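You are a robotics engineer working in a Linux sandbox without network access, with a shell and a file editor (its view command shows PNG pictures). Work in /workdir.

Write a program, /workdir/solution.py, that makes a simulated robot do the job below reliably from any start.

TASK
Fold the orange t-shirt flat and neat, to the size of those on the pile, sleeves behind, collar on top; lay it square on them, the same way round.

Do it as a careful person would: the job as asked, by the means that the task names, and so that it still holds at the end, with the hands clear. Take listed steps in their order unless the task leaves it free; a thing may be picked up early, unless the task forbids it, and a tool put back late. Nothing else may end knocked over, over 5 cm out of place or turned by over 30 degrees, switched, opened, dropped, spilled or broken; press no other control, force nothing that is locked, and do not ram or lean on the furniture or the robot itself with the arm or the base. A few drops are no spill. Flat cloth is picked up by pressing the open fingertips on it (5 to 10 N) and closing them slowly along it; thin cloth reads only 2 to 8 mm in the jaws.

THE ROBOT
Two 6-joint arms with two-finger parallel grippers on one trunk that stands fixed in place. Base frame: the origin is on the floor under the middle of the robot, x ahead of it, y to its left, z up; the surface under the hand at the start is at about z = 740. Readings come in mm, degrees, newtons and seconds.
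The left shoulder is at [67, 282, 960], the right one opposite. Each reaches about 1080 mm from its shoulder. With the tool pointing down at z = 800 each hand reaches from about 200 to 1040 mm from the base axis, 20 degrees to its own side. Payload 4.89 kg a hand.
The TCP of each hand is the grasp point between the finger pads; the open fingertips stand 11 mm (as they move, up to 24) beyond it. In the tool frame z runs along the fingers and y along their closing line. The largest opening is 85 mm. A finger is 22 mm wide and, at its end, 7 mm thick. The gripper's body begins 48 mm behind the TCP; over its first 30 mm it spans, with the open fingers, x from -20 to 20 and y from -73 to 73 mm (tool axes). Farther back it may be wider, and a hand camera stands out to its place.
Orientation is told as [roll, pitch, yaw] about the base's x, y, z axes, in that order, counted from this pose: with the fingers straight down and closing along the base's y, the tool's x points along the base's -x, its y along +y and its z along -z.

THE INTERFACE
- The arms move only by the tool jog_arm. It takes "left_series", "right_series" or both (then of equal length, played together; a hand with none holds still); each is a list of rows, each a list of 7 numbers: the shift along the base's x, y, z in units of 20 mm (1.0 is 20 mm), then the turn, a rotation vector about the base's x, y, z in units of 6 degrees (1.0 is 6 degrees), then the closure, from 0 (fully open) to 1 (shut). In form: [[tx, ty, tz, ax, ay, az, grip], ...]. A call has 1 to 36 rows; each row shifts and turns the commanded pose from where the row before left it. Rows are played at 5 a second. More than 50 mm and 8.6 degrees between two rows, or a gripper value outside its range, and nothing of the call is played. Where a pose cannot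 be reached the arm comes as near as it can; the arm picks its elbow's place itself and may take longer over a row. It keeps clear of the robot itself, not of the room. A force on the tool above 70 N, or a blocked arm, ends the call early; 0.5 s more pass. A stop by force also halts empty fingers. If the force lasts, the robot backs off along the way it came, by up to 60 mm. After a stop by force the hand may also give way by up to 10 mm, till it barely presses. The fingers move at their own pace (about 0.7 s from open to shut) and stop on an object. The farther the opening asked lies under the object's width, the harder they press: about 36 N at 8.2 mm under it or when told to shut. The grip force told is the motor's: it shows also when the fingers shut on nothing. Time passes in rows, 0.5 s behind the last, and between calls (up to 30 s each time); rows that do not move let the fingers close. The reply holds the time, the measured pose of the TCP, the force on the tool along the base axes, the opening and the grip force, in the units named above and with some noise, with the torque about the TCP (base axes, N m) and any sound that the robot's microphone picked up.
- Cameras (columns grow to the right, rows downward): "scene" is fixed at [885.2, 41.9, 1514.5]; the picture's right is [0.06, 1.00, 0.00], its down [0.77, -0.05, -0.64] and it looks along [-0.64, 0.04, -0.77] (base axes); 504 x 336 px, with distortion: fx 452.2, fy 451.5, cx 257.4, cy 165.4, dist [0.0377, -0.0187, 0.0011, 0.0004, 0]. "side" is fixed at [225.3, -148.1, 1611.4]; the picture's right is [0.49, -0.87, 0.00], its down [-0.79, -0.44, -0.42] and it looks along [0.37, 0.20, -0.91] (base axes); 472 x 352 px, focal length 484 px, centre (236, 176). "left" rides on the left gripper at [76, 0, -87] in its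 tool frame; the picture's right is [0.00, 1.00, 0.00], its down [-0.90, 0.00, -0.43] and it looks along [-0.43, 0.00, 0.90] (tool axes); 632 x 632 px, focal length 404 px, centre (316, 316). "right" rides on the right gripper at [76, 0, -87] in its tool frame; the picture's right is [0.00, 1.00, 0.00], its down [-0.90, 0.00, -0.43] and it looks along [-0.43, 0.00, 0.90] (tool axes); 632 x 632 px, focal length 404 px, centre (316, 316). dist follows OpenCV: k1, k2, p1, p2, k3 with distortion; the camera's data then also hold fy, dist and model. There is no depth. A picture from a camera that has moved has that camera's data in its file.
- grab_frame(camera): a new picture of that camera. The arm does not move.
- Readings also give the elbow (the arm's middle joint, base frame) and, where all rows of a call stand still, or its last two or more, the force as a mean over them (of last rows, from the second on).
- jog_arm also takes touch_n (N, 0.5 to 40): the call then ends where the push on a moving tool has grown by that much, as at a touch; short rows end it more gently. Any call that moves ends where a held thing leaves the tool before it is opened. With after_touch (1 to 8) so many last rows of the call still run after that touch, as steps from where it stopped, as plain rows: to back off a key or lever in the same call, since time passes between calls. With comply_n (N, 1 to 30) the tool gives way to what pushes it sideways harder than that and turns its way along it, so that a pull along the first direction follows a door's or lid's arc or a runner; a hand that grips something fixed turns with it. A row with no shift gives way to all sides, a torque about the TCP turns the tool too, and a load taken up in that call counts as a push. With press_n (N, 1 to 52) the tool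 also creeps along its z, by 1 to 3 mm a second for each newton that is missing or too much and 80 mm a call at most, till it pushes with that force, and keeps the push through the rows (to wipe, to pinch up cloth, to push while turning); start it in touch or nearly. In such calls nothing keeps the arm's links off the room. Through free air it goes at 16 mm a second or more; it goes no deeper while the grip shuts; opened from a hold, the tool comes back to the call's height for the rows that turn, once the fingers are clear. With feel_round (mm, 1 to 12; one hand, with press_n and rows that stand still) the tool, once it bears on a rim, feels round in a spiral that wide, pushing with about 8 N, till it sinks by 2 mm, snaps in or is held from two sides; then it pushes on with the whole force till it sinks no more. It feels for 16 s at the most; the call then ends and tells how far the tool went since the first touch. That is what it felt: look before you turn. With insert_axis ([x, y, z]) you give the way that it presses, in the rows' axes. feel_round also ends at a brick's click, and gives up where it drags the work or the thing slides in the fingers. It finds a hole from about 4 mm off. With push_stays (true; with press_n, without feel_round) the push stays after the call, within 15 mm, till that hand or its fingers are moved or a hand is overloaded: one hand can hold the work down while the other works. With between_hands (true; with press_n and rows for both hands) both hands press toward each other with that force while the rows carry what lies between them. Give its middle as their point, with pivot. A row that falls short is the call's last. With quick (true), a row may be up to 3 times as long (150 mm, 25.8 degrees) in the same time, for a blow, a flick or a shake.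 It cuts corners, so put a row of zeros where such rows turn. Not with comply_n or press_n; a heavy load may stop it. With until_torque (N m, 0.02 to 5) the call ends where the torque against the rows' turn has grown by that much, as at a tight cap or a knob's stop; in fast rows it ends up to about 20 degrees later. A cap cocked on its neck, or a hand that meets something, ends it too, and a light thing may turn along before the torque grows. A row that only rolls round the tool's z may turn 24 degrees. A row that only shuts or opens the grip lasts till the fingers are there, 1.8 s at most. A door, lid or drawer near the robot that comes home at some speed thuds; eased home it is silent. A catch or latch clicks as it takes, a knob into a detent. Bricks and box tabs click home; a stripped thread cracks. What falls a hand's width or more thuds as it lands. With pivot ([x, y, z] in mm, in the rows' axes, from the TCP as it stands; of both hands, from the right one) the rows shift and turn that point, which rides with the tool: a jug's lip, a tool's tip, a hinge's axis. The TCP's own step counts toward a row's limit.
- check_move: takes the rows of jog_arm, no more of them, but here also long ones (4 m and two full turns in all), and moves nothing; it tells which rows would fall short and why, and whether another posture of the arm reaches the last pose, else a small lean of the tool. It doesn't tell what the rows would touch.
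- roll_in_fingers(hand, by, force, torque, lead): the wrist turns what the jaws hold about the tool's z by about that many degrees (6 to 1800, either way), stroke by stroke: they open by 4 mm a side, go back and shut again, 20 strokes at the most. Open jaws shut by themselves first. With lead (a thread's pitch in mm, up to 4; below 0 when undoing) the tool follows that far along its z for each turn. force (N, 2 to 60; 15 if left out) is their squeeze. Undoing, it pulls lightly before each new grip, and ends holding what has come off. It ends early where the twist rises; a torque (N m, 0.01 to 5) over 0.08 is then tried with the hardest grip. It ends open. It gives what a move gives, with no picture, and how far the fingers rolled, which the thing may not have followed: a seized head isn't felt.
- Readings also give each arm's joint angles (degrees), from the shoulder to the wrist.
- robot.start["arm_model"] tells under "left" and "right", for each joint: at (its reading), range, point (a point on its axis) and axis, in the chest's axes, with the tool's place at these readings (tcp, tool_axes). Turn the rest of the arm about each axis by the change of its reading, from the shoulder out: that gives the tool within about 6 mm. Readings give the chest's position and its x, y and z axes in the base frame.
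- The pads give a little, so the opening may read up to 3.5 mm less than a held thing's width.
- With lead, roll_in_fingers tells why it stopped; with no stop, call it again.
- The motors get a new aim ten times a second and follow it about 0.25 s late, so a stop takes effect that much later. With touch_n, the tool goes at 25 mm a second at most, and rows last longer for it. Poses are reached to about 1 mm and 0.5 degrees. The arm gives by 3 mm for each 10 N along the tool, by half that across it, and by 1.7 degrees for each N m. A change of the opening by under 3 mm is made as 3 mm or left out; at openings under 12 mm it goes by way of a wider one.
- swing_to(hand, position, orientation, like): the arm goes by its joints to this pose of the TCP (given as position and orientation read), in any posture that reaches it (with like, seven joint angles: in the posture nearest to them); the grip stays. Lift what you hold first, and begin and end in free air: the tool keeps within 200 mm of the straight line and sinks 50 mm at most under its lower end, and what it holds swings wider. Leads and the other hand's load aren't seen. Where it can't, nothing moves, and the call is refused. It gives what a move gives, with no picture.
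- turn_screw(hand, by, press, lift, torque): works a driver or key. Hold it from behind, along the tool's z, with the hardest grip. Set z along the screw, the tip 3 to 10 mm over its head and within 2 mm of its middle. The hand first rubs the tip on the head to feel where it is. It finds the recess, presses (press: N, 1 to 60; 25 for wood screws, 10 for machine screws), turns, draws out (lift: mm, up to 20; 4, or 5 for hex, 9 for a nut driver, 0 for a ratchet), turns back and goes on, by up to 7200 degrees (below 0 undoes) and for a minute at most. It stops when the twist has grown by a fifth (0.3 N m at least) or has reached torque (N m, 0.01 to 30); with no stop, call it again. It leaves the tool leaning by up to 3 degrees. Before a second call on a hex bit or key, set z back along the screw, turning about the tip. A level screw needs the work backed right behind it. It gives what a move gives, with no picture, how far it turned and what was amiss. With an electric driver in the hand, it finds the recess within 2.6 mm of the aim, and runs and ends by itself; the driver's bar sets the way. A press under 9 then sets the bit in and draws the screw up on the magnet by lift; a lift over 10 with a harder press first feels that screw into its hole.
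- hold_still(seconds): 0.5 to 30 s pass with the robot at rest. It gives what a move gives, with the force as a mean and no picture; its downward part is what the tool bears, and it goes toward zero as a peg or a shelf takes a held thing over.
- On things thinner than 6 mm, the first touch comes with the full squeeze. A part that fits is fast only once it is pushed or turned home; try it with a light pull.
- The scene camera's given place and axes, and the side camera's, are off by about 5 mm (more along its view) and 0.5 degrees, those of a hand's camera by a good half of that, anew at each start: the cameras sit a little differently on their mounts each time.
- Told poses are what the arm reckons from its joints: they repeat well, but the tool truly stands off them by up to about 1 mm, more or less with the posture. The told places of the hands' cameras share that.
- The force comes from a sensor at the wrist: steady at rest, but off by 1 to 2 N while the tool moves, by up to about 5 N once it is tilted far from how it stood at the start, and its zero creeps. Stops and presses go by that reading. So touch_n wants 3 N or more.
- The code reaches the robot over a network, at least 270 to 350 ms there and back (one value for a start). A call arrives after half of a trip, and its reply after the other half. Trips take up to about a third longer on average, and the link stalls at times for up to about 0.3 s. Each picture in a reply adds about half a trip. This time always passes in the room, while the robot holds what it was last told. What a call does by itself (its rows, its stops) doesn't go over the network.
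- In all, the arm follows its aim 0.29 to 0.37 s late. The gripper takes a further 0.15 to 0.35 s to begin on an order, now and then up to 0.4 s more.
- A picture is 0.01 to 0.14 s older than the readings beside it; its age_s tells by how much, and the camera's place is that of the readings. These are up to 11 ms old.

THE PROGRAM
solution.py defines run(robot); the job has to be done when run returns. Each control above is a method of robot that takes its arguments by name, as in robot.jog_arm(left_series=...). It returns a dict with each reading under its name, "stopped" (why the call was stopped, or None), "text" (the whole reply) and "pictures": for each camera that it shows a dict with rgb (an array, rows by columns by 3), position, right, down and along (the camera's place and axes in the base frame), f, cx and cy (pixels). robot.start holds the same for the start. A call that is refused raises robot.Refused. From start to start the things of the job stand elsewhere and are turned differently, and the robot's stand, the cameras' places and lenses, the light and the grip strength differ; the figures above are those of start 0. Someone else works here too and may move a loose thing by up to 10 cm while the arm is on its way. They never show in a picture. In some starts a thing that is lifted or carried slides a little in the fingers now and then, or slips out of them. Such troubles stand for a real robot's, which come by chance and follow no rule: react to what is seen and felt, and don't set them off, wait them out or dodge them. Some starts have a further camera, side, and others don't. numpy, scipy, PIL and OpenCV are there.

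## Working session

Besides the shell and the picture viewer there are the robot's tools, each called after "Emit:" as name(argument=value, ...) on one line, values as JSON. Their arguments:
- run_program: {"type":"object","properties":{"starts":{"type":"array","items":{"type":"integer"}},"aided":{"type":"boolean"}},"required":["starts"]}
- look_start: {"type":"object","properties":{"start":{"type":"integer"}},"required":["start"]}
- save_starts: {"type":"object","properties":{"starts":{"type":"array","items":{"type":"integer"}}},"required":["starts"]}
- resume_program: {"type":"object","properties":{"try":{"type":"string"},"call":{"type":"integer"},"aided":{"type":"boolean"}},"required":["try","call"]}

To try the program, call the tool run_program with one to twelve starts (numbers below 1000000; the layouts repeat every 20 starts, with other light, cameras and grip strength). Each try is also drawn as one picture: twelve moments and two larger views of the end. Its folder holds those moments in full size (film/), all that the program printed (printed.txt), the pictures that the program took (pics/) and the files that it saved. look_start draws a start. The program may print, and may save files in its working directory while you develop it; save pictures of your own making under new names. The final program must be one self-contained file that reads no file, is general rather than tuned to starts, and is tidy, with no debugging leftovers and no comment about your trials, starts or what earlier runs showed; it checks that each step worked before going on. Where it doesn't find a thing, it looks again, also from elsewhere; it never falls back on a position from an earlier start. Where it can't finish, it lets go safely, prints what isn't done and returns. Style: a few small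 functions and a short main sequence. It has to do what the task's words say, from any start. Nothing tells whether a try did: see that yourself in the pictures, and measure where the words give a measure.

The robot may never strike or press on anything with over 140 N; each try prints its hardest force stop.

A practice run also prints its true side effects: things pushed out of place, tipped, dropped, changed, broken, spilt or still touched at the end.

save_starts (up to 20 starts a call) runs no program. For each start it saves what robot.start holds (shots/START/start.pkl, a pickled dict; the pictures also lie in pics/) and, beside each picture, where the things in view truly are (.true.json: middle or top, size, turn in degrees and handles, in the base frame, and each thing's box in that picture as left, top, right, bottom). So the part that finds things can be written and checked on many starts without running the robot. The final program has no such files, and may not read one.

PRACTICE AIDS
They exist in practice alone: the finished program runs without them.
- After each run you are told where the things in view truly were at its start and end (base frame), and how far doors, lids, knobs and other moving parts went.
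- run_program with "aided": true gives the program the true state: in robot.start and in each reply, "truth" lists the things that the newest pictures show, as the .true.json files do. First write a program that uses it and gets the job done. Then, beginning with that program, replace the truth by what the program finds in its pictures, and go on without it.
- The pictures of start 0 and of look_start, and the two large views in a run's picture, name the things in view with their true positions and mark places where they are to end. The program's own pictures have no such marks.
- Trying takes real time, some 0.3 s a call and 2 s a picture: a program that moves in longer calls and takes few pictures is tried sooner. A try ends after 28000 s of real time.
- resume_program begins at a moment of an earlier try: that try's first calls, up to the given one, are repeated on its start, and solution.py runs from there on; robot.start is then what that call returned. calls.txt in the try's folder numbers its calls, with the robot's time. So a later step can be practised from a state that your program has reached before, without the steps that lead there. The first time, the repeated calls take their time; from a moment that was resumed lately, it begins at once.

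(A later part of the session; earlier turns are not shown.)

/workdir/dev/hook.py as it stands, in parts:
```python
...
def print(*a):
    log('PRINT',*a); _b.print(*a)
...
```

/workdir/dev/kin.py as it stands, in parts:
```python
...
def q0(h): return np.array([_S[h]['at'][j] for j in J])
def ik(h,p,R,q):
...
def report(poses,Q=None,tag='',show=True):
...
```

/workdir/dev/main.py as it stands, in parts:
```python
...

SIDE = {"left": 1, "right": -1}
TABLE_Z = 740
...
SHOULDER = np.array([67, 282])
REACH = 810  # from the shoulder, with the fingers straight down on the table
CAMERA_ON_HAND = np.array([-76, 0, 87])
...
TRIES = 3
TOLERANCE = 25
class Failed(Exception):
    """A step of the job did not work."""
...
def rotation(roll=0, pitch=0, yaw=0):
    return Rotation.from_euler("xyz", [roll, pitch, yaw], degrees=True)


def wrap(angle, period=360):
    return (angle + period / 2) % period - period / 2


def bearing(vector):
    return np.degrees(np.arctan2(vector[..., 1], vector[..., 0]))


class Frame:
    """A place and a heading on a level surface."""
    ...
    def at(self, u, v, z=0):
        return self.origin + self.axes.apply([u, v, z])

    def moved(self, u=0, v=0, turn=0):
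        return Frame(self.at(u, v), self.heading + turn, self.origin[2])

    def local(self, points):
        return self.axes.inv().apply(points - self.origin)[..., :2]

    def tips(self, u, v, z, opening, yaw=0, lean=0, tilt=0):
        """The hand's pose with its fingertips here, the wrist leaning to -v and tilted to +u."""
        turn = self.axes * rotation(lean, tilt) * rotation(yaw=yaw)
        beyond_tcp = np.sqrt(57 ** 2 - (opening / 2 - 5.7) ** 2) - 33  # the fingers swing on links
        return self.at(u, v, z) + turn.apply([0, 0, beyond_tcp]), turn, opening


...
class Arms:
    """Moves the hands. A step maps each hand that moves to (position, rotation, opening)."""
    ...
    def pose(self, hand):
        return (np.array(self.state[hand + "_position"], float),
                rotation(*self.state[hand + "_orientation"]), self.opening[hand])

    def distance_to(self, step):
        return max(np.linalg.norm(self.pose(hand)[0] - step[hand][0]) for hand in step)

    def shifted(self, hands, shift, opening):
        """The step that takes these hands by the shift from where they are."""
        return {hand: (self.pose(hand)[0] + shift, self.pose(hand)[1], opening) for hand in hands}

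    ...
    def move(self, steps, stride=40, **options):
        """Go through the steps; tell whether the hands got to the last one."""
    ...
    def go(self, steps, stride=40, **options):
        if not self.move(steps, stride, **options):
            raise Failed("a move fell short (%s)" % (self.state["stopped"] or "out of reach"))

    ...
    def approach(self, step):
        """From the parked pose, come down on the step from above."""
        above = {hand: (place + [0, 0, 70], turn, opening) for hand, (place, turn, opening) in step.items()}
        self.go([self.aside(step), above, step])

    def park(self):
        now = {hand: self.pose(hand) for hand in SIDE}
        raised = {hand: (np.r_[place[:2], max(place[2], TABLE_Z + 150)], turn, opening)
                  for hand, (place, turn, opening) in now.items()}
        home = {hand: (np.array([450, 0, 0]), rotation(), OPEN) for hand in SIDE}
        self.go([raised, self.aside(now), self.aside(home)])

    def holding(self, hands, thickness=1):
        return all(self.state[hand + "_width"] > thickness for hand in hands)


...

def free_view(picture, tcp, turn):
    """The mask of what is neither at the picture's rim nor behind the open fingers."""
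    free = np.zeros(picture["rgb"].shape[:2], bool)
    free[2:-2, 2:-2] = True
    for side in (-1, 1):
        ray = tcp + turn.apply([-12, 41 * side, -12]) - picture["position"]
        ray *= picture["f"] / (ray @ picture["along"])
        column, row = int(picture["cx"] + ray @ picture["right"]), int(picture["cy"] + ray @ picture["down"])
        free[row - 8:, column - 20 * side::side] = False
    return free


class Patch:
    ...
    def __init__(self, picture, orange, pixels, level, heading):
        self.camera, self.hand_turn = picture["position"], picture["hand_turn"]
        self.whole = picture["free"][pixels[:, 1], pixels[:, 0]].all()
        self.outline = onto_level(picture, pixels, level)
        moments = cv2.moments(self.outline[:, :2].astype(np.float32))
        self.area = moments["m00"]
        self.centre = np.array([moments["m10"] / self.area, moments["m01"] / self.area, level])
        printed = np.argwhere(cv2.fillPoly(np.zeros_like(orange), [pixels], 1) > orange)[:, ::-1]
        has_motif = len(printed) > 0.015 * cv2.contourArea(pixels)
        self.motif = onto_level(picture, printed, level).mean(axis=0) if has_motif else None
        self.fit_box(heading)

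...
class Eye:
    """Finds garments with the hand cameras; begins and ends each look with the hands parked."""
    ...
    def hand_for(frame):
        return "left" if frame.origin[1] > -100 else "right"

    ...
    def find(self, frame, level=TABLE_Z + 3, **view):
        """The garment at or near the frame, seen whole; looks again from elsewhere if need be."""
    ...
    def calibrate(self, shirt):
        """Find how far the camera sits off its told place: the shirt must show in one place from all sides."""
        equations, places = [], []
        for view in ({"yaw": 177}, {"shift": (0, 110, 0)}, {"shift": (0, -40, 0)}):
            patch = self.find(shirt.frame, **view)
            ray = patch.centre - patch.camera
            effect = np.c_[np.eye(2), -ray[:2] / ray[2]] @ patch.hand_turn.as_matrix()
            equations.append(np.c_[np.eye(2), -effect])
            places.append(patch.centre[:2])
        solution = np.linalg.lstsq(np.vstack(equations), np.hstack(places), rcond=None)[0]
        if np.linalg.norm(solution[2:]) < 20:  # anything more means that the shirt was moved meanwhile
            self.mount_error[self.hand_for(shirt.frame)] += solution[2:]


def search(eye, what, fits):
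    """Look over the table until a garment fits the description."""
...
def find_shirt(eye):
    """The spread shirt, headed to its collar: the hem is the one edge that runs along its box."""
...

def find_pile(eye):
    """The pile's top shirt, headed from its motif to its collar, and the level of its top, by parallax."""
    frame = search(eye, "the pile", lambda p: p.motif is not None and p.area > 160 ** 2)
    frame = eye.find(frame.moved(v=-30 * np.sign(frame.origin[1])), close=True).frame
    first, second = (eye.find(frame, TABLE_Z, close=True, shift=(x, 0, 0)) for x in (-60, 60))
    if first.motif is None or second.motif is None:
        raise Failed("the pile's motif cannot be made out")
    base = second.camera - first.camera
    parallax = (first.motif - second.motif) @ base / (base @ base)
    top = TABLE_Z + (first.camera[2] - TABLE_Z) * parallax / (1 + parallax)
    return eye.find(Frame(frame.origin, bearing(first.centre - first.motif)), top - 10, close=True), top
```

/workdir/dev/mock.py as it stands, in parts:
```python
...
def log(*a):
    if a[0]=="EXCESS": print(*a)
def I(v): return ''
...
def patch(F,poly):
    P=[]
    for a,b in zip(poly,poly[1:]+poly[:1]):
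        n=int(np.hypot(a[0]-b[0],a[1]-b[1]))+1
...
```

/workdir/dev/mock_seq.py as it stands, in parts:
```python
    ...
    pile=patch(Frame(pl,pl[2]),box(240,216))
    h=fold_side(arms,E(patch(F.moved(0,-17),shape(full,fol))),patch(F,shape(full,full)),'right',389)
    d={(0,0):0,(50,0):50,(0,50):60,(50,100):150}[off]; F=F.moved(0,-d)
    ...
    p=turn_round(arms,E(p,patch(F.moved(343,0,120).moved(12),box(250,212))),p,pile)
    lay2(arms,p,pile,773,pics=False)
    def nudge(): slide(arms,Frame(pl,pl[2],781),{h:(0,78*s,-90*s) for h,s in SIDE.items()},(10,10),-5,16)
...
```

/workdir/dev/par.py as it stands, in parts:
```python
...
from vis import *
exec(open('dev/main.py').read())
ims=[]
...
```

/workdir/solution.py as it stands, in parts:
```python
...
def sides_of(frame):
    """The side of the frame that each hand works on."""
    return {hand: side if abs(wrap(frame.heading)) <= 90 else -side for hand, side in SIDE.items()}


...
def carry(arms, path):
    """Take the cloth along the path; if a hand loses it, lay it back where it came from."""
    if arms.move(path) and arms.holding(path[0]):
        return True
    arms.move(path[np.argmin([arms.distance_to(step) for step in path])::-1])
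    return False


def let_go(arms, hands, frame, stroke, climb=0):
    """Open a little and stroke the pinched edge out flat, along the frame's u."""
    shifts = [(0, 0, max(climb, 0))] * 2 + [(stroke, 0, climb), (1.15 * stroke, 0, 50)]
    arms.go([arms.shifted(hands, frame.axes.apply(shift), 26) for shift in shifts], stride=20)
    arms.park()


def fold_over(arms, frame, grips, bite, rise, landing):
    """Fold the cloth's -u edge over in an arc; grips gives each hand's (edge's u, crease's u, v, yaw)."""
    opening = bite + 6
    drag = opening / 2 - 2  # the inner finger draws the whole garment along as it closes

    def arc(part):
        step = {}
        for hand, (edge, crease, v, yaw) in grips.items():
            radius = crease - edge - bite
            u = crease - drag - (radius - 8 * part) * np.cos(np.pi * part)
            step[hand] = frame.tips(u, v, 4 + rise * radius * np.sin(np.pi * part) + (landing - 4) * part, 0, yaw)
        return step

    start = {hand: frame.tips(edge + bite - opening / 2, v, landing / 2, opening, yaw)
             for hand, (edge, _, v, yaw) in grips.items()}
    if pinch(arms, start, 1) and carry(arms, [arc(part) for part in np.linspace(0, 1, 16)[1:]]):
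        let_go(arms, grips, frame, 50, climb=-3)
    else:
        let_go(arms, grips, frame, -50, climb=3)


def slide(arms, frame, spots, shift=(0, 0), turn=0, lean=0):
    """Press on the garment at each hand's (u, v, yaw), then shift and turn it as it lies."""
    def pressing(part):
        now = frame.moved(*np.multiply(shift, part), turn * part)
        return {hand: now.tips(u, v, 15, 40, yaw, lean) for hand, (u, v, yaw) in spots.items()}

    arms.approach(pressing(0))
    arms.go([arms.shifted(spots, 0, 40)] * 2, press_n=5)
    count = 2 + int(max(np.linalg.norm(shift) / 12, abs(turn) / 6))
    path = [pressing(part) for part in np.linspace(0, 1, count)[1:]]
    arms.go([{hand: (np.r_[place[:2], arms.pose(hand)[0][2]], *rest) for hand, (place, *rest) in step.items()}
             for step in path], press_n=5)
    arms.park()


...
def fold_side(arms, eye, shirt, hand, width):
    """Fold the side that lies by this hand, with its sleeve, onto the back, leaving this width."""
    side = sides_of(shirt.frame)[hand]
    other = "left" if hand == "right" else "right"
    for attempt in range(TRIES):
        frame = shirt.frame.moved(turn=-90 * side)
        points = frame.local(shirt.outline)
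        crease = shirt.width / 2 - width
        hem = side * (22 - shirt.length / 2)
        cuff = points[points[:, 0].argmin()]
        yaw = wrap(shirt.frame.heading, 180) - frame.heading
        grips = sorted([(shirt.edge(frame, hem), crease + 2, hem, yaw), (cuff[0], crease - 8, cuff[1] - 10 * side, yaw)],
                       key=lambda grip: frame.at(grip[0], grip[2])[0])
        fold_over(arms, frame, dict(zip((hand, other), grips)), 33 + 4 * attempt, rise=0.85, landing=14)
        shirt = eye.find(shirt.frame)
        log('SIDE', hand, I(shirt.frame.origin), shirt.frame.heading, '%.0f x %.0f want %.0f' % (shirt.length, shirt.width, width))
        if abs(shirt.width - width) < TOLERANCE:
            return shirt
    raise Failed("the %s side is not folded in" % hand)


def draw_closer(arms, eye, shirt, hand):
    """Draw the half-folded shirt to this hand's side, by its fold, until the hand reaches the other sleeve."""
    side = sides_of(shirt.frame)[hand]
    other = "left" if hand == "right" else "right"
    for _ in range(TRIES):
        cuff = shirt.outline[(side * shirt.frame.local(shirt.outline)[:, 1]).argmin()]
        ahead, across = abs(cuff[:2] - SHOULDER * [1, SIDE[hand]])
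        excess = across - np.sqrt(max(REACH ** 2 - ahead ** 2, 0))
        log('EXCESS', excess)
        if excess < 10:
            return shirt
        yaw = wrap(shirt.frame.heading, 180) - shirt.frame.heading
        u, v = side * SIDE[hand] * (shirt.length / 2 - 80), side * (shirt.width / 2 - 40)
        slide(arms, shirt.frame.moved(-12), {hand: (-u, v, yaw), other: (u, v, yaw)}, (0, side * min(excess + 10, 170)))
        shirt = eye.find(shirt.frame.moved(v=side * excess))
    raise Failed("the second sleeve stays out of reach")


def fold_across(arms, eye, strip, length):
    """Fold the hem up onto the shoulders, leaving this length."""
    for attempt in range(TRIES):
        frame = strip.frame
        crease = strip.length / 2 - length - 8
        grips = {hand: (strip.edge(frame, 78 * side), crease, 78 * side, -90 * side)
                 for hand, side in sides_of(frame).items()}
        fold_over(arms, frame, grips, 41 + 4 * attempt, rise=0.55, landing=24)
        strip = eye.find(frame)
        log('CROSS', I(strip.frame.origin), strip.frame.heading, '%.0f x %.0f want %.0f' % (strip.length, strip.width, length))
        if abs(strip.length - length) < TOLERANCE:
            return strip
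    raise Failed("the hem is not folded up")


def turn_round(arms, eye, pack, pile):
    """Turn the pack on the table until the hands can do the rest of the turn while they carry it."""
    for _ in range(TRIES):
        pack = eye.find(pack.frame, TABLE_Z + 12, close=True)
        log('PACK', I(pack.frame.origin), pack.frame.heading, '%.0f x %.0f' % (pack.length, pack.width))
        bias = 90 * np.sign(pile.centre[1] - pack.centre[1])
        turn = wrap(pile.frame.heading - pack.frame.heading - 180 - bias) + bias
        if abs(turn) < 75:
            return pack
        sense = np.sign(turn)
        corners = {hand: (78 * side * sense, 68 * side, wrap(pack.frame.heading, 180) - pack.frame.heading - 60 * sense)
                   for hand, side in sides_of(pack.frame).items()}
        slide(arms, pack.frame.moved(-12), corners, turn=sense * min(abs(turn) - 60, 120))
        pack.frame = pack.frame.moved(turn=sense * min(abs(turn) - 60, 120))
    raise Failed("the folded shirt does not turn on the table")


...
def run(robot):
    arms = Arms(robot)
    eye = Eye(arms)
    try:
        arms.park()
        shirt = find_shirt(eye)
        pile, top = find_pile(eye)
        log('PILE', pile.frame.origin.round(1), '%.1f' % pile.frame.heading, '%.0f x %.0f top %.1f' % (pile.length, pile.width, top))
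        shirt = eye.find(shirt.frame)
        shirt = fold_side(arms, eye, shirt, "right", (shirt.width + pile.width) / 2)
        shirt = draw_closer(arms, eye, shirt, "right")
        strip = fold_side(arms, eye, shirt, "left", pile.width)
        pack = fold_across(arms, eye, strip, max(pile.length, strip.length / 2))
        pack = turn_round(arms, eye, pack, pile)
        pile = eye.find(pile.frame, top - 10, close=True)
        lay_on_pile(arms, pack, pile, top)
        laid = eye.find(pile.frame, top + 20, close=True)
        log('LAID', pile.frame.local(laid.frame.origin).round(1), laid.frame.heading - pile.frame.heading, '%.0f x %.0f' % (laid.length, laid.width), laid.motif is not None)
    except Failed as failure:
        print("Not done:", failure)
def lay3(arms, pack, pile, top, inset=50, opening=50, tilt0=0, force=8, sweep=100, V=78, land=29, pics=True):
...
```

View /workdir/pics/m.png

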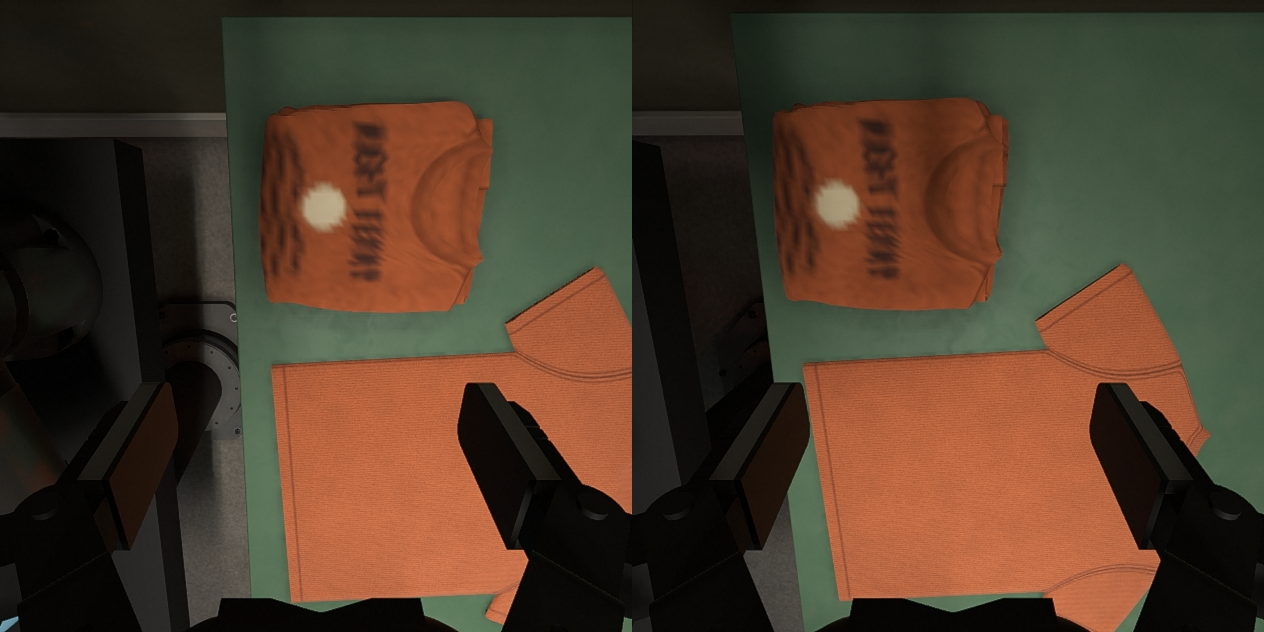

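```bash
cd /workdir && python3 - <<'E'
s=open('dev/main.py').read()
s=s.replace('''def free_view(picture, tcp, turn):''','''def to_pixels(picture, points):
    rays = (points - picture["position"]) @ np.transpose([picture["right"], picture["down"], picture["along"]])
    return np.float32(picture["f"] * rays[..., :2] / rays[..., 2:] + [picture["cx"], picture["cy"]] - 0.5)


def free_view(picture, tcp, turn):''')
s=s.replace('''        ray = tcp + turn.apply([-12, 41 * side, -12]) - picture["position"]
        ray *= picture["f"] / (ray @ picture["along"])
        column, row = int(picture["cx"] + ray @ picture["right"]), int(picture["cy"] + ray @ picture["down"])
''','''        column, row = to_pixels(picture, tcp + turn.apply([-12, 41 * side, -12])).astype(int)
''')
s=s.replace('''        self.camera, self.hand_turn = picture["position"], picture["hand_turn"]
''','''        self.picture = picture
''')
s=s.replace('''            ray = patch.centre - patch.camera
            effect = np.c_[np.eye(2), -ray[:2] / ray[2]] @ patch.hand_turn.as_matrix()''','''            ray = patch.centre - patch.picture["position"]
            effect = np.c_[np.eye(2), -ray[:2] / ray[2]] @ patch.picture["hand_turn"].as_matrix()''')
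i=s.index('def find_pile')
s=s[:i]+'''def top_level(views):
    """The level at which two views of a garment show the same pattern."""
    grid = np.mgrid[-70:70, -70:70, :1].T[0] + np.mean([view.centre for view in views], axis=0)

    def pattern(picture, height):
        return cv2.remap(picture["rgb"][..., 1], to_pixels(picture, grid + [0, 0, height]), None, cv2.INTER_LINEAR)

    return TABLE_Z + max(range(150), key=lambda z: np.corrcoef([pattern(v.picture, z).ravel() for v in views])[0, 1])


def find_pile(eye):
    """The pile's top shirt, headed from its motif to its collar, and the level of its top."""
    pile = search(eye, "the pile", lambda p: p.motif is not None and p.area > 160 ** 2)
    pile = eye.find(pile.moved(v=-30 * np.sign(pile.origin[1])), close=True)
    if pile.motif is None:
        raise Failed("the pile's motif cannot be made out")
    top = top_level([eye.find(pile.frame, TABLE_Z, close=True, shift=(x, 0, 0)) for x in (-60, 60)])
    return eye.find(Frame(pile.centre, bearing(pile.centre - pile.motif)), top - 10, close=True), top
'''
s=s.replace('''    pile = search(eye, "the pile", lambda p: p.motif is not None and p.area > 160 ** 2)
    pile = eye.find(pile.moved(v=-30 * np.sign(pile.origin[1])), close=True)''','''    frame = search(eye, "the pile", lambda p: p.motif is not None and p.area > 160 ** 2)
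    pile = eye.find(frame.moved(v=-30 * np.sign(frame.origin[1])), close=True)''')
open('dev/main.py','w').write(s)
E
cp dev/part2.py dev/part2_old.py
cat > dev/part2.py <<'E'


# ---------------------------------------------------------- handling cloth

def sides_of(frame):
    """The side of the frame that each hand works on."""
    return {hand: side if abs(wrap(frame.heading)) <= 90 else -side for hand, side in SIDE.items()}


def pinch(arms, frame, grips, opening, thickness, force):
    """Pick up the cloth's -u edge; tell whether all hands hold it.

    One fingertip presses on the cloth at the hand's (u, v, yaw, lean); the other closes on it along the table.
    """
    def closing(gap, z=1):
        tilt = min(np.arcsin(thickness / (gap + 7)), np.radians(18))
        return {hand: frame.tips(u - gap / 2 * np.cos(tilt), v, z + thickness - gap / 2 * np.sin(tilt),
                                 gap if gap > 12 else 0, yaw, lean, -np.degrees(tilt))
                for hand, (u, v, yaw, lean) in grips.items()}

    arms.approach(closing(opening, z=4))
    gaps = np.r_[[opening] * 3, np.arange(opening, 13, -4).repeat(2), [8] * 3]
    arms.go([closing(gap) for gap in gaps], press_n=force)
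    arms.go([arms.shifted(grips, 0, 0)] * 2)
    return arms.holding(grips, thickness / 2)


def carry(arms, path):
    """Take the cloth along the path; if a hand loses it, lay it back where it came from."""
    if arms.move(path) and arms.holding(path[0]):
        return True
    arms.move(path[np.argmin([arms.distance_to(step) for step in path])::-1])
    return False


def let_go(arms, hands, frame, stroke, climb=0):
    """Open a little and stroke the pinched edge out flat, along the frame's u."""
    shifts = [(0, 0, max(climb, 0))] * 2 + [(stroke, 0, climb), (1.15 * stroke, 0, 50)]
    arms.go([arms.shifted(hands, frame.axes.apply(shift), 26) for shift in shifts], stride=20)
    arms.park()


def fold_over(arms, frame, grips, bite, thickness, rise, landing):
    """Fold the cloth's -u edge over in an arc; grips gives each hand's (edge's u, crease's u, v, yaw)."""
    def arc(part):
        step = {}
        for hand, (edge, crease, v, yaw) in grips.items():
            radius = crease - edge - bite
            u = crease - (radius - 8 * part) * np.cos(np.pi * part)
            step[hand] = frame.tips(u, v, 4 + rise * radius * np.sin(np.pi * part) + (landing - 4) * part, 0, yaw)
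        return step

    bites = {hand: (edge + bite, v, yaw, 0) for hand, (edge, _, v, yaw) in grips.items()}
    if pinch(arms, frame, bites, bite + 6, thickness, 6) and carry(arms, [arc(k / 15) for k in range(1, 16)]):
        let_go(arms, grips, frame, 50, climb=-3)
    else:
        let_go(arms, grips, frame, -50, climb=3)


def slide(arms, frame, spots, shift=(0, 0), turn=0, lean=0):
    """Press on the garment at each hand's (u, v, yaw), then shift and turn it as it lies."""
    def pressing(part):
        now = frame.moved(*np.multiply(shift, part), turn * part)
        return {hand: now.tips(u, v, 10, 40, yaw, lean) for hand, (u, v, yaw) in spots.items()}

    arms.approach(pressing(0))
    arms.go([arms.shifted(spots, 0, 40)] * 8, press_n=5)
    count = 2 + int(max(np.linalg.norm(shift) / 12, abs(turn) / 6))
    path = [pressing(part) for part in np.linspace(0, 1, count)[1:]]
    arms.go([{hand: (np.r_[place[:2], arms.pose(hand)[0][2]], *rest) for hand, (place, *rest) in step.items()}
             for step in path], press_n=5)
    arms.park()


# ------------------------------------------------------------------- steps

def fold_side(arms, eye, shirt, hand, width):
    """Fold the side that lies by this hand, with its sleeve, onto the back, leaving this width."""
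    side = sides_of(shirt.frame)[hand]
    for attempt in range(TRIES):
        frame = shirt.frame.moved(turn=-90 * side)
        points = frame.local(shirt.outline)
        crease = shirt.width / 2 - width
        hem = side * (22 - shirt.length / 2)
        cuff = points[points[:, 0].argmin()]
        yaw = wrap(shirt.frame.heading, 180) - frame.heading
        grips = sorted([(shirt.edge(frame, hem), crease + 2, hem, yaw), (cuff[0], crease - 8, cuff[1] - 10 * side, yaw)],
                       key=lambda grip: frame.at(grip[0], grip[2])[0])
        fold_over(arms, frame, dict(zip((hand, OTHER[hand]), grips)), 33 + 4 * attempt, 1.5, rise=0.85, landing=14)
        shirt = eye.find(shirt.frame)
        log('SIDE', hand, I(shirt.frame.origin), shirt.frame.heading, '%.0f x %.0f want %.0f' % (shirt.length, shirt.width, width))
        if abs(shirt.width - width) < TOLERANCE:
            return shirt
    raise Failed("the %s side is not folded in" % hand)


def draw_closer(arms, eye, shirt, hand):
    """Draw the half-folded shirt to this hand's side, by its fold, until the hand reaches the other sleeve."""
    side = sides_of(shirt.frame)[hand]
    for _ in range(TRIES):
        cuff = shirt.outline[(side * shirt.frame.local(shirt.outline)[:, 1]).argmin()]
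        ahead, across = abs(cuff[:2] - SHOULDER * [1, SIDE[hand]])
        excess = across - np.sqrt(max(REACH ** 2 - ahead ** 2, 0))
        log('EXCESS', excess)
        if excess < 10:
            return shirt
        yaw = wrap(shirt.frame.heading, 180) - shirt.frame.heading
        u, v = side * SIDE[hand] * (shirt.length / 2 - 80), side * (shirt.width / 2 - 40)
        slide(arms, shirt.frame.moved(-12), {hand: (-u, v, yaw), OTHER[hand]: (u, v, yaw)}, (0, side * min(excess + 5, 170)))
        shirt = eye.find(shirt.frame.moved(v=side * excess))
    raise Failed("the second sleeve stays out of reach")


def fold_across(arms, eye, strip, length):
    """Fold the hem up onto the shoulders, leaving this length."""
    for attempt in range(TRIES):
        frame = strip.frame
        crease = strip.length / 2 - length
        grips = {hand: (strip.edge(frame, 78 * side), crease, 78 * side, -90 * side)
                 for hand, side in sides_of(frame).items()}
        fold_over(arms, frame, grips, 41 + 4 * attempt, 4, rise=0.55, landing=24)
        strip = eye.find(frame)
        log('CROSS', I(strip.frame.origin), strip.frame.heading, '%.0f x %.0f want %.0f' % (strip.length, strip.width, length))
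        if abs(strip.length - length) < TOLERANCE:
            return strip
    raise Failed("the hem is not folded up")


def turn_round(arms, eye, pack, pile):
    """Turn the pack on the table until the hands can do the rest of the turn while they carry it."""
    frame = pack.frame
    for _ in range(TRIES):
        pack = eye.find(frame, TABLE_Z + 12, close=True)
        log('PACK', I(pack.frame.origin), pack.frame.heading, '%.0f x %.0f' % (pack.length, pack.width))
        bias = 90 * np.sign(pile.centre[1] - pack.centre[1])
        missing = wrap(pile.frame.heading - pack.frame.heading - 180 - bias) + bias
        if abs(missing) < 85:
            return pack
        sense = np.sign(missing)
        turn = sense * min(abs(missing) - 55, 122)
        yaw = wrap(pack.frame.heading, 180) - pack.frame.heading - 60 * sense
        corners = {hand: (78 * side * sense, 68 * side, yaw) for hand, side in sides_of(pack.frame).items()}
        slide(arms, pack.frame.moved(-8), corners, turn=turn)
        frame = pack.frame.moved(turn=turn)
    raise Failed("the folded shirt does not turn on the table")


def flip_onto(arms, pack, target, length):
    """Lift the pack by its open end, stand its fold on the -u end of the target and lay it down other side up."""
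    source, sides, outer = pack.frame.moved(turn=180), sides_of(target), Eye.hand_for(target)
    hang = pack.length - 62
    grip, fold = pack.length / 2 - hang, -length / 2 - 12
    # The wrists lean apart, and at the pile away from its outer side, which keeps that arm over the table.
    grips = {hand: (grip, 78 * side, -90 * side, 5 * sides[outer] * (hand != outer)) for hand, side in sides.items()}

    def lifting(u, z, tilt):
        return {hand: source.tips(grip + u, v, z, 0, yaw, lean, tilt) for hand, (_, v, yaw, lean) in grips.items()}

    def laying(u, z, tilt):
        return {hand: target.tips(fold + u, v - 4 * sides[outer], z, 0, yaw, 16 * sides[outer], tilt)
                for hand, (_, v, yaw, _) in grips.items()}

    arc = [(np.cos(angle), np.sin(angle)) for angle in np.radians(range(10, 91, 10))]
    path = [lifting(hang * (1 - cos), 7 + (hang + 15) * sin, 18 * (sin - 1)) for cos, sin in arc[:7]]
    path += [lifting(0.74 * hang, hang + 85, 0), laying(0, hang + 52, 15), laying(0, hang + 17, 15)]
    path += [laying((hang - 14) * sin, 29 + (hang - 34) * cos, 15 * cos) for cos, sin in arc]
    if pinch(arms, source, grips, 60, 8, 9) and carry(arms, path[:3]) and dev_pics(arms) and carry(arms, path[3:]):
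        let_go(arms, SIDE, target, 70)
        return True
    let_go(arms, SIDE, source, -70, climb=10)
    return False


def run(robot):
    arms = Arms(robot)
    eye = Eye(arms)
    try:
        arms.park()
        shirt = find_shirt(eye)
        pile, top = find_pile(eye)
        log('PILE', pile.frame.origin.round(1), '%.1f' % pile.frame.heading, '%.0f x %.0f top %.1f' % (pile.length, pile.width, top), 'mount', eye.mount_error['left'].round(1))
        shirt = eye.find(shirt.frame)
        first = "right" if shirt.centre[1] > 0 else "left"
        shirt = fold_side(arms, eye, shirt, first, (shirt.width + pile.width) / 2)
        shirt = draw_closer(arms, eye, shirt, first)
        strip = fold_side(arms, eye, shirt, OTHER[first], pile.width)
        pack = fold_across(arms, eye, strip, max(pile.length, strip.length / 2))
        pack = turn_round(arms, eye, pack, pile)
        pile = eye.find(pile.frame, top - 10, close=True)
        flip_onto(arms, pack, Frame(pile.frame.origin, pile.frame.heading, top), pile.length)
        views(arms, eye, pile, top)
    except Failed as failure:
        print("Not done:", failure)
E
sed -i 's/^SIDE = {"left": 1, "right": -1}/SIDE = {"left": 1, "right": -1}\nOTHER = {"left": "right", "right": "left"}/' dev/main.py
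cat > dev/extra.py <<'E'


def dev_pics(arms):
    if hasattr(arms.robot,'grab_frame'):
        for k in SIDE: arms.robot.grab_frame(camera=k)
    return True
def views(arms,eye,pile,top):
    laid = eye.find(pile.frame, top + 20, close=True)
    log('LAID', pile.frame.local(laid.frame.origin).round(1), laid.frame.heading - pile.frame.heading, '%.0f x %.0f' % (laid.length, laid.width), laid.motif is not None)
    R=rotation(0,-36,90); cam=pile.frame.at(0,-330,160)
    arms.move([{'right':(np.array([450,-100,980]),rotation(0,0,90),85)},{'right':(cam-R.apply(CAMERA_ON_HAND),R,85)}]); arms.robot.grab_frame(camera='right'); arms.park()
    return laid
E
sed -i "s/    lay2(arms,p,pile,773,pics=False)/    flip_onto(arms,p,Frame(pl,pl[2],773),240)/; s/F.moved(0,-17)/F.moved(0,0)/g" dev/mock_seq.py
cat dev/main.py dev/part2.py dev/extra.py dev/hook.py > solution.py; time python3 dev/mock.py solution.py
```

```text
EXCESS 15.010132111855228
EXCESS 15.010132111855228
EXCESS 15.010132111855228Traceback (most recent call last):
  File "/workdir/dev/mock.py", line 38, in <module>
    exec(open('dev/mock_seq.py').read())
    ~~~~^^^^^^^^^^^^^^^^^^^^^^^^^^^^^^^^
  File "<string>", line 7, in <module>
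  File "<string>", line 390, in draw_closer
Failed: the second sleeve stays out of reach

real	0m0.999s
user	0m1.092s
sys	0m0.084s
```

```bash
cd /workdir && python3 - <<'E'
import sys; sys.path.insert(0,'dev')
import kin, numpy as np
exec(open('dev/main.py').read())
for lean in (0,5,10,15):
  for x in (609,659):
    q=kin.q0('right')
    for y in range(100,460,2):
        q,e=kin.ik('right',np.array([x,y,767.]),rotation(0,-lean,3),q)
        if e>0.5: print(lean,x,y,np.hypot(x-67,y+282).round(),q.round()); break
for z in (767,840,900):
    q=kin.q0('right');x=609
    for y in range(100,460,2):
        q,e=kin.ik('right',np.array([x,y,z]),rotation(0,0,3),q)
        if e>0.5: print(z,x,y,np.hypot(x-67,y+282).round(),q.round()); break
for lean in (0,10,15):
  for l2 in (0,10):
    kin.report({'left':((265,196,767),rotation(0,-l2,3)),'right':((609,310,767),rotation(0,-lean,3))},tag=f'{lean} {l2}')
E
grep -hE 'EXCESS|SIDE|slide/draw' runs/012*/log.txt | cut -c1-200
```

```text
0 609 326 815.0 [45. 86.  2. 87. 90. 42.]
0 659 286 820.0 [41. 86.  2. 87. 90. 38.]
5 609 342 827.0 [47. 86.  2. 91. 93. 44.]
5 659 306 834.0 [43. 87.  2. 91. 93. 40.]
10 609 358 839.0 [49. 88.  2. 95. 97. 45.]
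10 659 322 846.0 [45. 87.  2. 96. 97. 41.]
15 609 372 849.0 [ 50.  89.   2.  99. 101.  46.]
15 659 338 857.0 [ 46.  88.   2. 100. 100.  42.]
767 609 326 815.0 [45. 86.  2. 87. 90. 42.]
840 609 316 807.0 [45. 81.  2. 82. 90. 42.]
900 609 302 797.0 [44. 76.  2. 78. 90. 41.]
0 0 l [21, 7, 155, 162, 90, 24] r [45, 77, 20, 97, 90, 42] gap 120 tool/elbow ymax 482 sh
0 10 l [25, 11, 160, 180, 95, 28] r [45, 77, 20, 97, 90, 42] gap 120 tool/elbow ymax 482 sh
10 0 l [21, 7, 155, 162, 90, 24] r [46, 71, 36, 113, 97, 43] gap 136 tool/elbow ymax 482 sh
10 10 l [25, 11, 160, 180, 95, 28] r [46, 71, 36, 113, 97, 43] gap 132 tool/elbow ymax 482 sh
15 0 l [21, 7, 155, 162, 90, 24] r [47, 69, 41, 120, 100, 43] gap 119 tool/w2 ymax 482 sh
15 10 l [25, 11, 160, 180, 95, 28] r [47, 69, 41, 120, 100, 43] gap 137 tool/elbow ymax 482 sh
SIDE right (548 208 740) 2.5 500 x 388 want 389
EXCESS 146.2928765339842
50 slide/draw_closer t=156.2 r=456 l (712 61 774) (0 0 2) F(-0 -0 0) w40.1 g0 | r (373 46 775) (-0 0 2) F(0 -0 1) w40.5 g0 
51 slide/draw_closer t=160.1 r=493 l (720 -96 766) (0 -0 3) F(0 2 5) w40.8 g2 | r (380 -111 766) (1 -0 2) F(0 1 5) w40.8 g1 
EXCESS 40.62051334317948
57 slide/draw_closer t=178.9 r=524 l (718 -70 773) (0 0 1) F(1 -0 0) w40.5 g0 | r (380 -79 774) (0 0 2) F(-0 0 0) w40.1 g0 
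58 slide/draw_closer t=181.0 r=538 l (720 -119 766) (0 0 1) F(-0 2 6) w40.8 g2 | r (382 -128 768) (0 -0 2) F(0 1 1) w40.5 g0 
EXCESS 23.890409567470897
64 slide/draw_closer t=200.5 r=564 l (719 -101 773) (0 -0 0) F(-0 0 1) w40.5 g0 | r (381 -101 774) (0 0 0) F(0 0 0) w40.1 g0 
65 slide/draw_closer t=202.1 r=574 l (718 -135 768) (0 0 -0) F(-0 0 0) w40.8 g0 | r (382 -136 769) (0 0 0) F(-0 0 -0) w40.1 g1 
SIDE right (497 105 740) 3.25 500 x 390 want 388
EXCESS -4.204309887962268
SIDE left (503 28 740) 3.0 499 x 217 want 216
SIDE right (498 106 740) 3.25 501 x 392 want 389
EXCESS -0.6357352325875354
SIDE left (503 10 740) -3.0 498 x 223 want 216
SIDE right (547 107 740) 2.75 501 x 389 want 387
EXCESS 48.31072954031754
47 slide/draw_closer t=145.4 r=479 l (713 -42 773) (0 -0 2) F(1 -1 0) w40.6 g0 | r (372 -57 774) (-0 0 3) F(-0 0 0) w40.6 g0 
48 slide/draw_closer t=147.4 r=495 l (717 -99 766) (0 -0 3) F(0 1 4) w41.0 g1 | r (376 -115 766) (0 0 3) F(0 1 3) w41.0 g0 
EXCESS 29.031763560801437
54 slide/draw_closer t=166.3 r=527 l (715 -81 773) (0 -0 2) F(0 -1 1) w40.2 g0 | r (376 -94 773) (-0 0 2) F(-0 -0 -0) w40.6 g0 
55 slide/draw_closer t=168.1 r=538 l (717 -119 767) (0 0 2) F(0 0 1) w40.2 g0 | r (378 -132 767) (0 0 3) F(-1 0 1) w40.6 g0 
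EXCESS 21.419086966147802
61 slide/draw_closer t=187.2 r=565 l (716 -95 774) (-0 0 2) F(0 -1 1) w39.8 g0 | r (377 -106 774) (0 0 2) F(-0 -0 0) w40.2 g0 
62 slide/draw_closer t=188.7 r=574 l (716 -126 769) (0 0 2) F(0 0 0) w39.8 g1 | r (379 -139 769) (0 -0 2) F(-0 0 -0) w40.2 g0 
```

```bash
cd /workdir && sed -i 's/^REACH = 810 .*/REACH = 820  # from the shoulder to the farthest edge of cloth that upright fingers can pinch/' dev/main.py && sed -i 's/33 + 4 \* attempt, 1.5, rise/33 + 4 * attempt, 0, rise/; s/arms.approach(closing(opening, z=4))/arms.approach(closing(opening, z=5))/; s/return arms.holding(grips, thickness \/ 2)/return arms.holding(grips)/' dev/part2.py && python3 - <<'E'
s=open('/workdir/dev/main.py').read()
s=s.replace('''    def holding(self, hands, thickness=1):
        return all(self.state[hand + "_width"] > thickness for hand in hands)''','''    def holding(self, hands):
        return all(self.state[hand + "_width"] > 1 for hand in hands)''')
open('/workdir/dev/main.py','w').write(s)
E
cat dev/main.py dev/part2.py dev/extra.py dev/hook.py > solution.py; time python3 dev/mock.py solution.py
```

```text
EXCESS 1.4531501530179867
EXCESS 1.4531501530179867
EXCESS 1.4531501530179867
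EXCESS 1.4531501530179867
EXCESS 50.76630233608341
EXCESS 3.6599689286641706
EXCESS 150.7663023360834
EXCESS 9.528170910950735
EXCESS 51.45315015301799
EXCESS -5.607514090043992
park                                       gap [406 406 350 406 406 403 396] ymax [537 568 504 529 493 521 535] short [0 0 0 0 0 0 0]
approach/pinch/fold_over                   gap [72 72 72 72 72 72 72] ymax [541 541 541 541 516 414 490] short [0 0 0 0 0 0 0]
slide/turn_round                           gap [52 54 52 52 51 42 50] ymax [482 482 482 482 482 382 432] short [0 0 0 0 0 0 0]
park/slide/turn_round                      gap [52 54 52 52 51 42 50] ymax [482 482 482 482 482 382 432] short [0 0 0 0 0 0 0]
approach/pinch/flip_onto                   gap [37 37 37 37 44 44 38] ymax [482 482 482 482 482 382 432] short [0 0 0 0 0 0 0]
pinch/flip_onto                            gap [35 35 35 35 43 43 37] ymax [482 482 482 482 482 382 432] short [0 0 0 0 0 0 0]
carry/flip_onto                            gap [38 38 38 38 41 26 25] ymax [573 554 561 532 563 521 557] short [0 0 0 0 0 0 0]
let_go/flip_onto                           gap [59 54 65 64 53 45 47] ymax [583 562 578 541 565 522 561] short [0 0 0 0 0 0 0]
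park/let_go/flip_onto                      gap [62 59 65 65 57 52 54] ymax [583 562 578 541 565 522 561] short [0 0 0 0 0 0 0]
approach/slide/nudge                       gap [57 49 64 63 49 39 41] ymax [567 549 549 525 561 526 559] short [0 0 0 0 0 0 0]
slide/nudge                                gap [51 41 60 58 41 30 32] ymax [575 558 557 532 569 535 569] short [0 0 0 0 0 0 0]
park/slide/nudge                           gap [51 41 60 58 41 30 32] ymax [575 558 557 532 569 535 569] short [0 0 0 0 0 0 0]
real	0m10.799s
user	0m10.880s
sys	0m0.104s
```

Emit:
run_program(starts=[21,22,24,25,33,37], aided=true)

```text
start 21: the program ran to its end; ended at 314 s after 96 calls; force stops 0; side effects: band tee is still touched; picture: runs/016_start21/film.png
truly, at the start (base frame, mm): orange t-shirt middle [564.0, 141.0, 742.0], its own corners (two of the hem, then the upper outer ends) [[314.0, -55.0, 742.0], [295.0, 309.0, 743.0], [676.0, 422.0, 743.0], [705.0, -127.0, 743.0]], the middle of its top edge [788.0, 153.0, 742.0], 100% lying open; player knob middle [640.0, -205.0, 748.0], turned -90.0 degrees; player knob middle [710.0, -200.0, 748.0], turned -90.0 degrees; motor pulley middle [620.0, -265.0, 748.0], turned -90.0 degrees; idler wheel middle [615.0, -327.0, 746.0], turned -90.0 degrees; small platter middle [755.0, -335.0, 746.0], turned -80.0 degrees; folded orange t-shirt middle [408.0, 487.0, 771.0], turned -90.0 degrees; single adapter middle [610.0, -400.0, 746.0], turned -90.0 degrees; folded orange t-shirt middle [417.0, 490.0, 750.0], turned -93.0 degrees
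truly, at the end (base frame, mm): orange t-shirt middle [675.0, -29.0, 750.0], its own corners (two of the hem, then the upper outer ends) [[648.0, 97.0, 742.0], [569.0, 56.0, 746.0], [704.0, 17.0, 749.0], [622.0, -48.0, 746.0]], the middle of its top edge [623.0, 69.0, 743.0], 27% lying open; player knob middle [640.0, -205.0, 748.0], turned -90.0 degrees; player knob middle [710.0, -200.0, 748.0], turned -90.0 degrees; motor pulley middle [620.0, -265.0, 748.0], turned -90.0 degrees; idler wheel middle [615.0, -327.0, 746.0], turned -90.0 degrees; small platter middle [755.0, -335.0, 746.0], turned -80.0 degrees; single adapter middle [610.0, -400.0, 746.0], turned -90.0 degrees
Not done: a move fell short (stopped in row 10 (left hand): the held thing left the tool; the commanded pose is now the measured one)

start 22: the program ran to its end; ended at 316 s after 95 calls; force stops 0; side effects: none; picture: runs/016_start22/film.png
truly, at the start (base frame, mm): orange t-shirt middle [514.0, 40.0, 742.0], its own corners (two of the hem, then the upper outer ends) [[264.0, -155.0, 742.0], [245.0, 209.0, 743.0], [626.0, 321.0, 743.0], [655.0, -227.0, 743.0]], the middle of its top edge [738.0, 52.0, 742.0], 100% lying open; player knob middle [590.0, -305.0, 748.0], turned -90.0 degrees; player knob middle [660.0, -300.0, 748.0], turned -90.0 degrees; motor pulley middle [570.0, -365.0, 748.0], turned -90.0 degrees; idler wheel middle [565.0, -427.0, 746.0], turned -90.0 degrees; small platter middle [705.0, -435.0, 746.0], turned -80.0 degrees; folded orange t-shirt middle [428.0, 422.0, 771.0], turned -87.0 degrees; folded orange t-shirt middle [438.0, 428.0, 750.0], turned -90.0 degrees
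truly, at the end (base frame, mm): orange t-shirt middle [422.0, 422.0, 792.0], its own corners (two of the hem, then the upper outer ends) [[553.0, 465.0, 803.0], [557.0, 371.0, 797.0], [430.0, 458.0, 787.0], [405.0, 378.0, 798.0]], the middle of its top edge [522.0, 430.0, 787.0], 30% lying open; folded orange t-shirt middle [428.0, 422.0, 771.0], turned -87.0 degrees; player knob middle [590.0, -305.0, 748.0], turned -90.0 degrees; motor pulley middle [570.0, -365.0, 748.0], turned -90.0 degrees; folded orange t-shirt middle [438.0, 428.0, 750.0], turned -90.0 degrees; idler wheel middle [565.0, -427.0, 746.0], turned -90.0 degrees; player knob middle [660.0, -300.0, 748.0], turned -90.0 degrees; single adapter middle [560.0, -500.0, 746.0], turned -90.0 degrees; small platter middle [705.0, -435.0, 746.0], turned -80.0 degrees

start 24: the program ran to its end; ended at 307 s after 95 calls; force stops 0; side effects: none; picture: runs/016_start24/film.png
truly, at the start (base frame, mm): orange t-shirt middle [514.0, 40.0, 742.0], its own corners (two of the hem, then the upper outer ends) [[264.0, -155.0, 742.0], [245.0, 209.0, 743.0], [626.0, 321.0, 743.0], [655.0, -227.0, 743.0]], the middle of its top edge [738.0, 52.0, 742.0], 100% lying open; player knob middle [590.0, -305.0, 748.0], turned -90.0 degrees; folded orange t-shirt middle [390.0, 402.0, 771.0], turned -78.0 degrees; player knob middle [660.0, -300.0, 748.0], turned -90.0 degrees; folded orange t-shirt middle [401.0, 414.0, 750.0], turned -81.0 degrees; motor pulley middle [570.0, -365.0, 748.0], turned -90.0 degrees; idler wheel middle [565.0, -427.0, 746.0], turned -90.0 degrees
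truly, at the end (base frame, mm): orange t-shirt middle [379.0, 399.0, 792.0], its own corners (two of the hem, then the upper outer ends) [[505.0, 463.0, 797.0], [519.0, 375.0, 801.0], [375.0, 444.0, 787.0], [373.0, 348.0, 795.0]], the middle of its top edge [483.0, 415.0, 787.0], 29% lying open; folded orange t-shirt middle [390.0, 402.0, 771.0], turned -78.0 degrees; player knob middle [590.0, -305.0, 748.0], turned -90.0 degrees; folded orange t-shirt middle [401.0, 414.0, 750.0], turned -81.0 degrees; motor pulley middle [570.0, -365.0, 748.0], turned -90.0 degrees; idler wheel middle [565.0, -427.0, 746.0], turned -90.0 degrees; player knob middle [660.0, -300.0, 748.0], turned -90.0 degrees; single adapter middle [560.0, -500.0, 746.0], turned -90.0 degrees; small platter middle [705.0, -435.0, 746.0], turned -80.0 degrees

start 25: the program ran to its end; ended at 327 s after 99 calls; force stops 0; side effects: none; picture: runs/016_start25/film.png
truly, at the start (base frame, mm): orange t-shirt middle [564.0, 41.0, 742.0], its own corners (two of the hem, then the upper outer ends) [[314.0, -155.0, 742.0], [295.0, 209.0, 743.0], [676.0, 322.0, 743.0], [705.0, -227.0, 743.0]], the middle of its top edge [788.0, 53.0, 742.0], 100% lying open; player knob middle [640.0, -305.0, 748.0], turned -90.0 degrees; player knob middle [710.0, -300.0, 748.0], turned -90.0 degrees; motor pulley middle [620.0, -365.0, 748.0], turned -90.0 degrees; folded orange t-shirt middle [408.0, 360.0, 771.0], turned -92.0 degrees; folded orange t-shirt middle [417.0, 362.0, 750.0], turned -94.0 degrees; idler wheel middle [615.0, -427.0, 746.0], turned -90.0 degrees; small platter middle [755.0, -435.0, 746.0], turned -80.0 degrees
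truly, at the end (base frame, mm): orange t-shirt middle [398.0, 361.0, 792.0], its own corners (two of the hem, then the upper outer ends) [[524.0, 393.0, 806.0], [537.0, 309.0, 799.0], [418.0, 403.0, 791.0], [385.0, 315.0, 796.0]], the middle of its top edge [501.0, 361.0, 787.0], 29% lying open; folded orange t-shirt middle [408.0, 360.0, 771.0], turned -92.0 degrees; folded orange t-shirt middle [417.0, 362.0, 750.0], turned -94.0 degrees; player knob middle [640.0, -305.0, 748.0], turned -90.0 degrees; motor pulley middle [620.0, -365.0, 748.0], turned -90.0 degrees; idler wheel middle [615.0, -427.0, 746.0], turned -90.0 degrees; player knob middle [710.0, -300.0, 748.0], turned -90.0 degrees; single adapter middle [610.0, -500.0, 746.0], turned -90.0 degrees; small platter middle [755.0, -435.0, 746.0], turned -80.0 degrees

start 33: the program ran to its end; ended at 345 s after 105 calls; force stops 0; side effects: none; picture: runs/016_start33/film.png
truly, at the start (base frame, mm): orange t-shirt middle [514.0, 90.0, 742.0], its own corners (two of the hem, then the upper outer ends) [[264.0, -105.0, 742.0], [245.0, 259.0, 743.0], [626.0, 371.0, 743.0], [655.0, -177.0, 743.0]], the middle of its top edge [738.0, 102.0, 742.0], 100% lying open; player knob middle [590.0, -255.0, 748.0], turned -90.0 degrees; player knob middle [660.0, -250.0, 748.0], turned -90.0 degrees; folded orange t-shirt middle [365.0, 470.0, 771.0], turned -87.0 degrees; motor pulley middle [570.0, -315.0, 748.0], turned -90.0 degrees; folded orange t-shirt middle [375.0, 476.0, 750.0], turned -90.0 degrees; idler wheel middle [565.0, -377.0, 746.0], turned -90.0 degrees; small platter middle [705.0, -385.0, 746.0], turned -80.0 degrees; single adapter middle [560.0, -450.0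, 746.0], turned -90.0 degrees
truly, at the end (base frame, mm): orange t-shirt middle [347.0, 467.0, 792.0], its own corners (two of the hem, then the upper outer ends) [[477.0, 512.0, 797.0], [492.0, 419.0, 792.0], [355.0, 509.0, 791.0], [330.0, 415.0, 795.0]], the middle of its top edge [448.0, 477.0, 787.0], 30% lying open; motor pulley middle [570.0, -315.0, 748.0], turned -90.0 degrees; player knob middle [590.0, -255.0, 748.0], turned -90.0 degrees; idler wheel middle [565.0, -377.0, 746.0], turned -90.0 degrees; folded orange t-shirt middle [365.0, 470.0, 771.0], turned -87.0 degrees; player knob middle [660.0, -250.0, 748.0], turned -90.0 degrees; single adapter middle [560.0, -450.0, 746.0], turned -90.0 degrees; folded orange t-shirt middle [375.0, 476.0, 750.0], turned -90.0 degrees; small platter middle [705.0, -385.0, 746.0], turned -80.0 degrees

start 37: the program ran to its end; ended at 272 s after 89 calls; force stops 0; side effects: band tee on the floor; picture: runs/016_start37/film.png
truly, at the start (base frame, mm): orange t-shirt middle [514.0, 40.0, 742.0], its own corners (two of the hem, then the upper outer ends) [[264.0, -155.0, 742.0], [245.0, 209.0, 743.0], [626.0, 321.0, 743.0], [655.0, -227.0, 743.0]], the middle of its top edge [738.0, 52.0, 742.0], 100% lying open; player knob middle [660.0, -300.0, 748.0], turned -90.0 degrees; player knob middle [590.0, -305.0, 748.0], turned -90.0 degrees; motor pulley middle [570.0, -365.0, 748.0], turned -90.0 degrees; idler wheel middle [565.0, -427.0, 746.0], turned -90.0 degrees; small platter middle [705.0, -435.0, 746.0], turned -80.0 degrees; folded orange t-shirt middle [360.0, 410.0, 771.0], turned -91.0 degrees; folded orange t-shirt middle [369.0, 413.0, 750.0], turned -93.0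 degrees; single adapter middle [560.0, -500.0, 746.0], turned -90.0 degrees
truly, at the end (base frame, mm): orange t-shirt middle [206.0, 398.0, 753.0], its own corners (two of the hem, then the upper outer ends) [[188.0, 426.0, 779.0], [232.0, 346.0, 797.0], [174.0, 427.0, 749.0], [184.0, 361.0, 710.0]], the middle of its top edge [195.0, 395.0, 767.0], 14% lying open; folded orange t-shirt middle [360.0, 410.0, 771.0], turned -91.0 degrees; folded orange t-shirt middle [369.0, 413.0, 750.0], turned -93.0 degrees
Not done: a move fell short (stopped in row 4 (left hand): the arm was blocked (arm near the other arm); the commanded pose is now the measured one)
```

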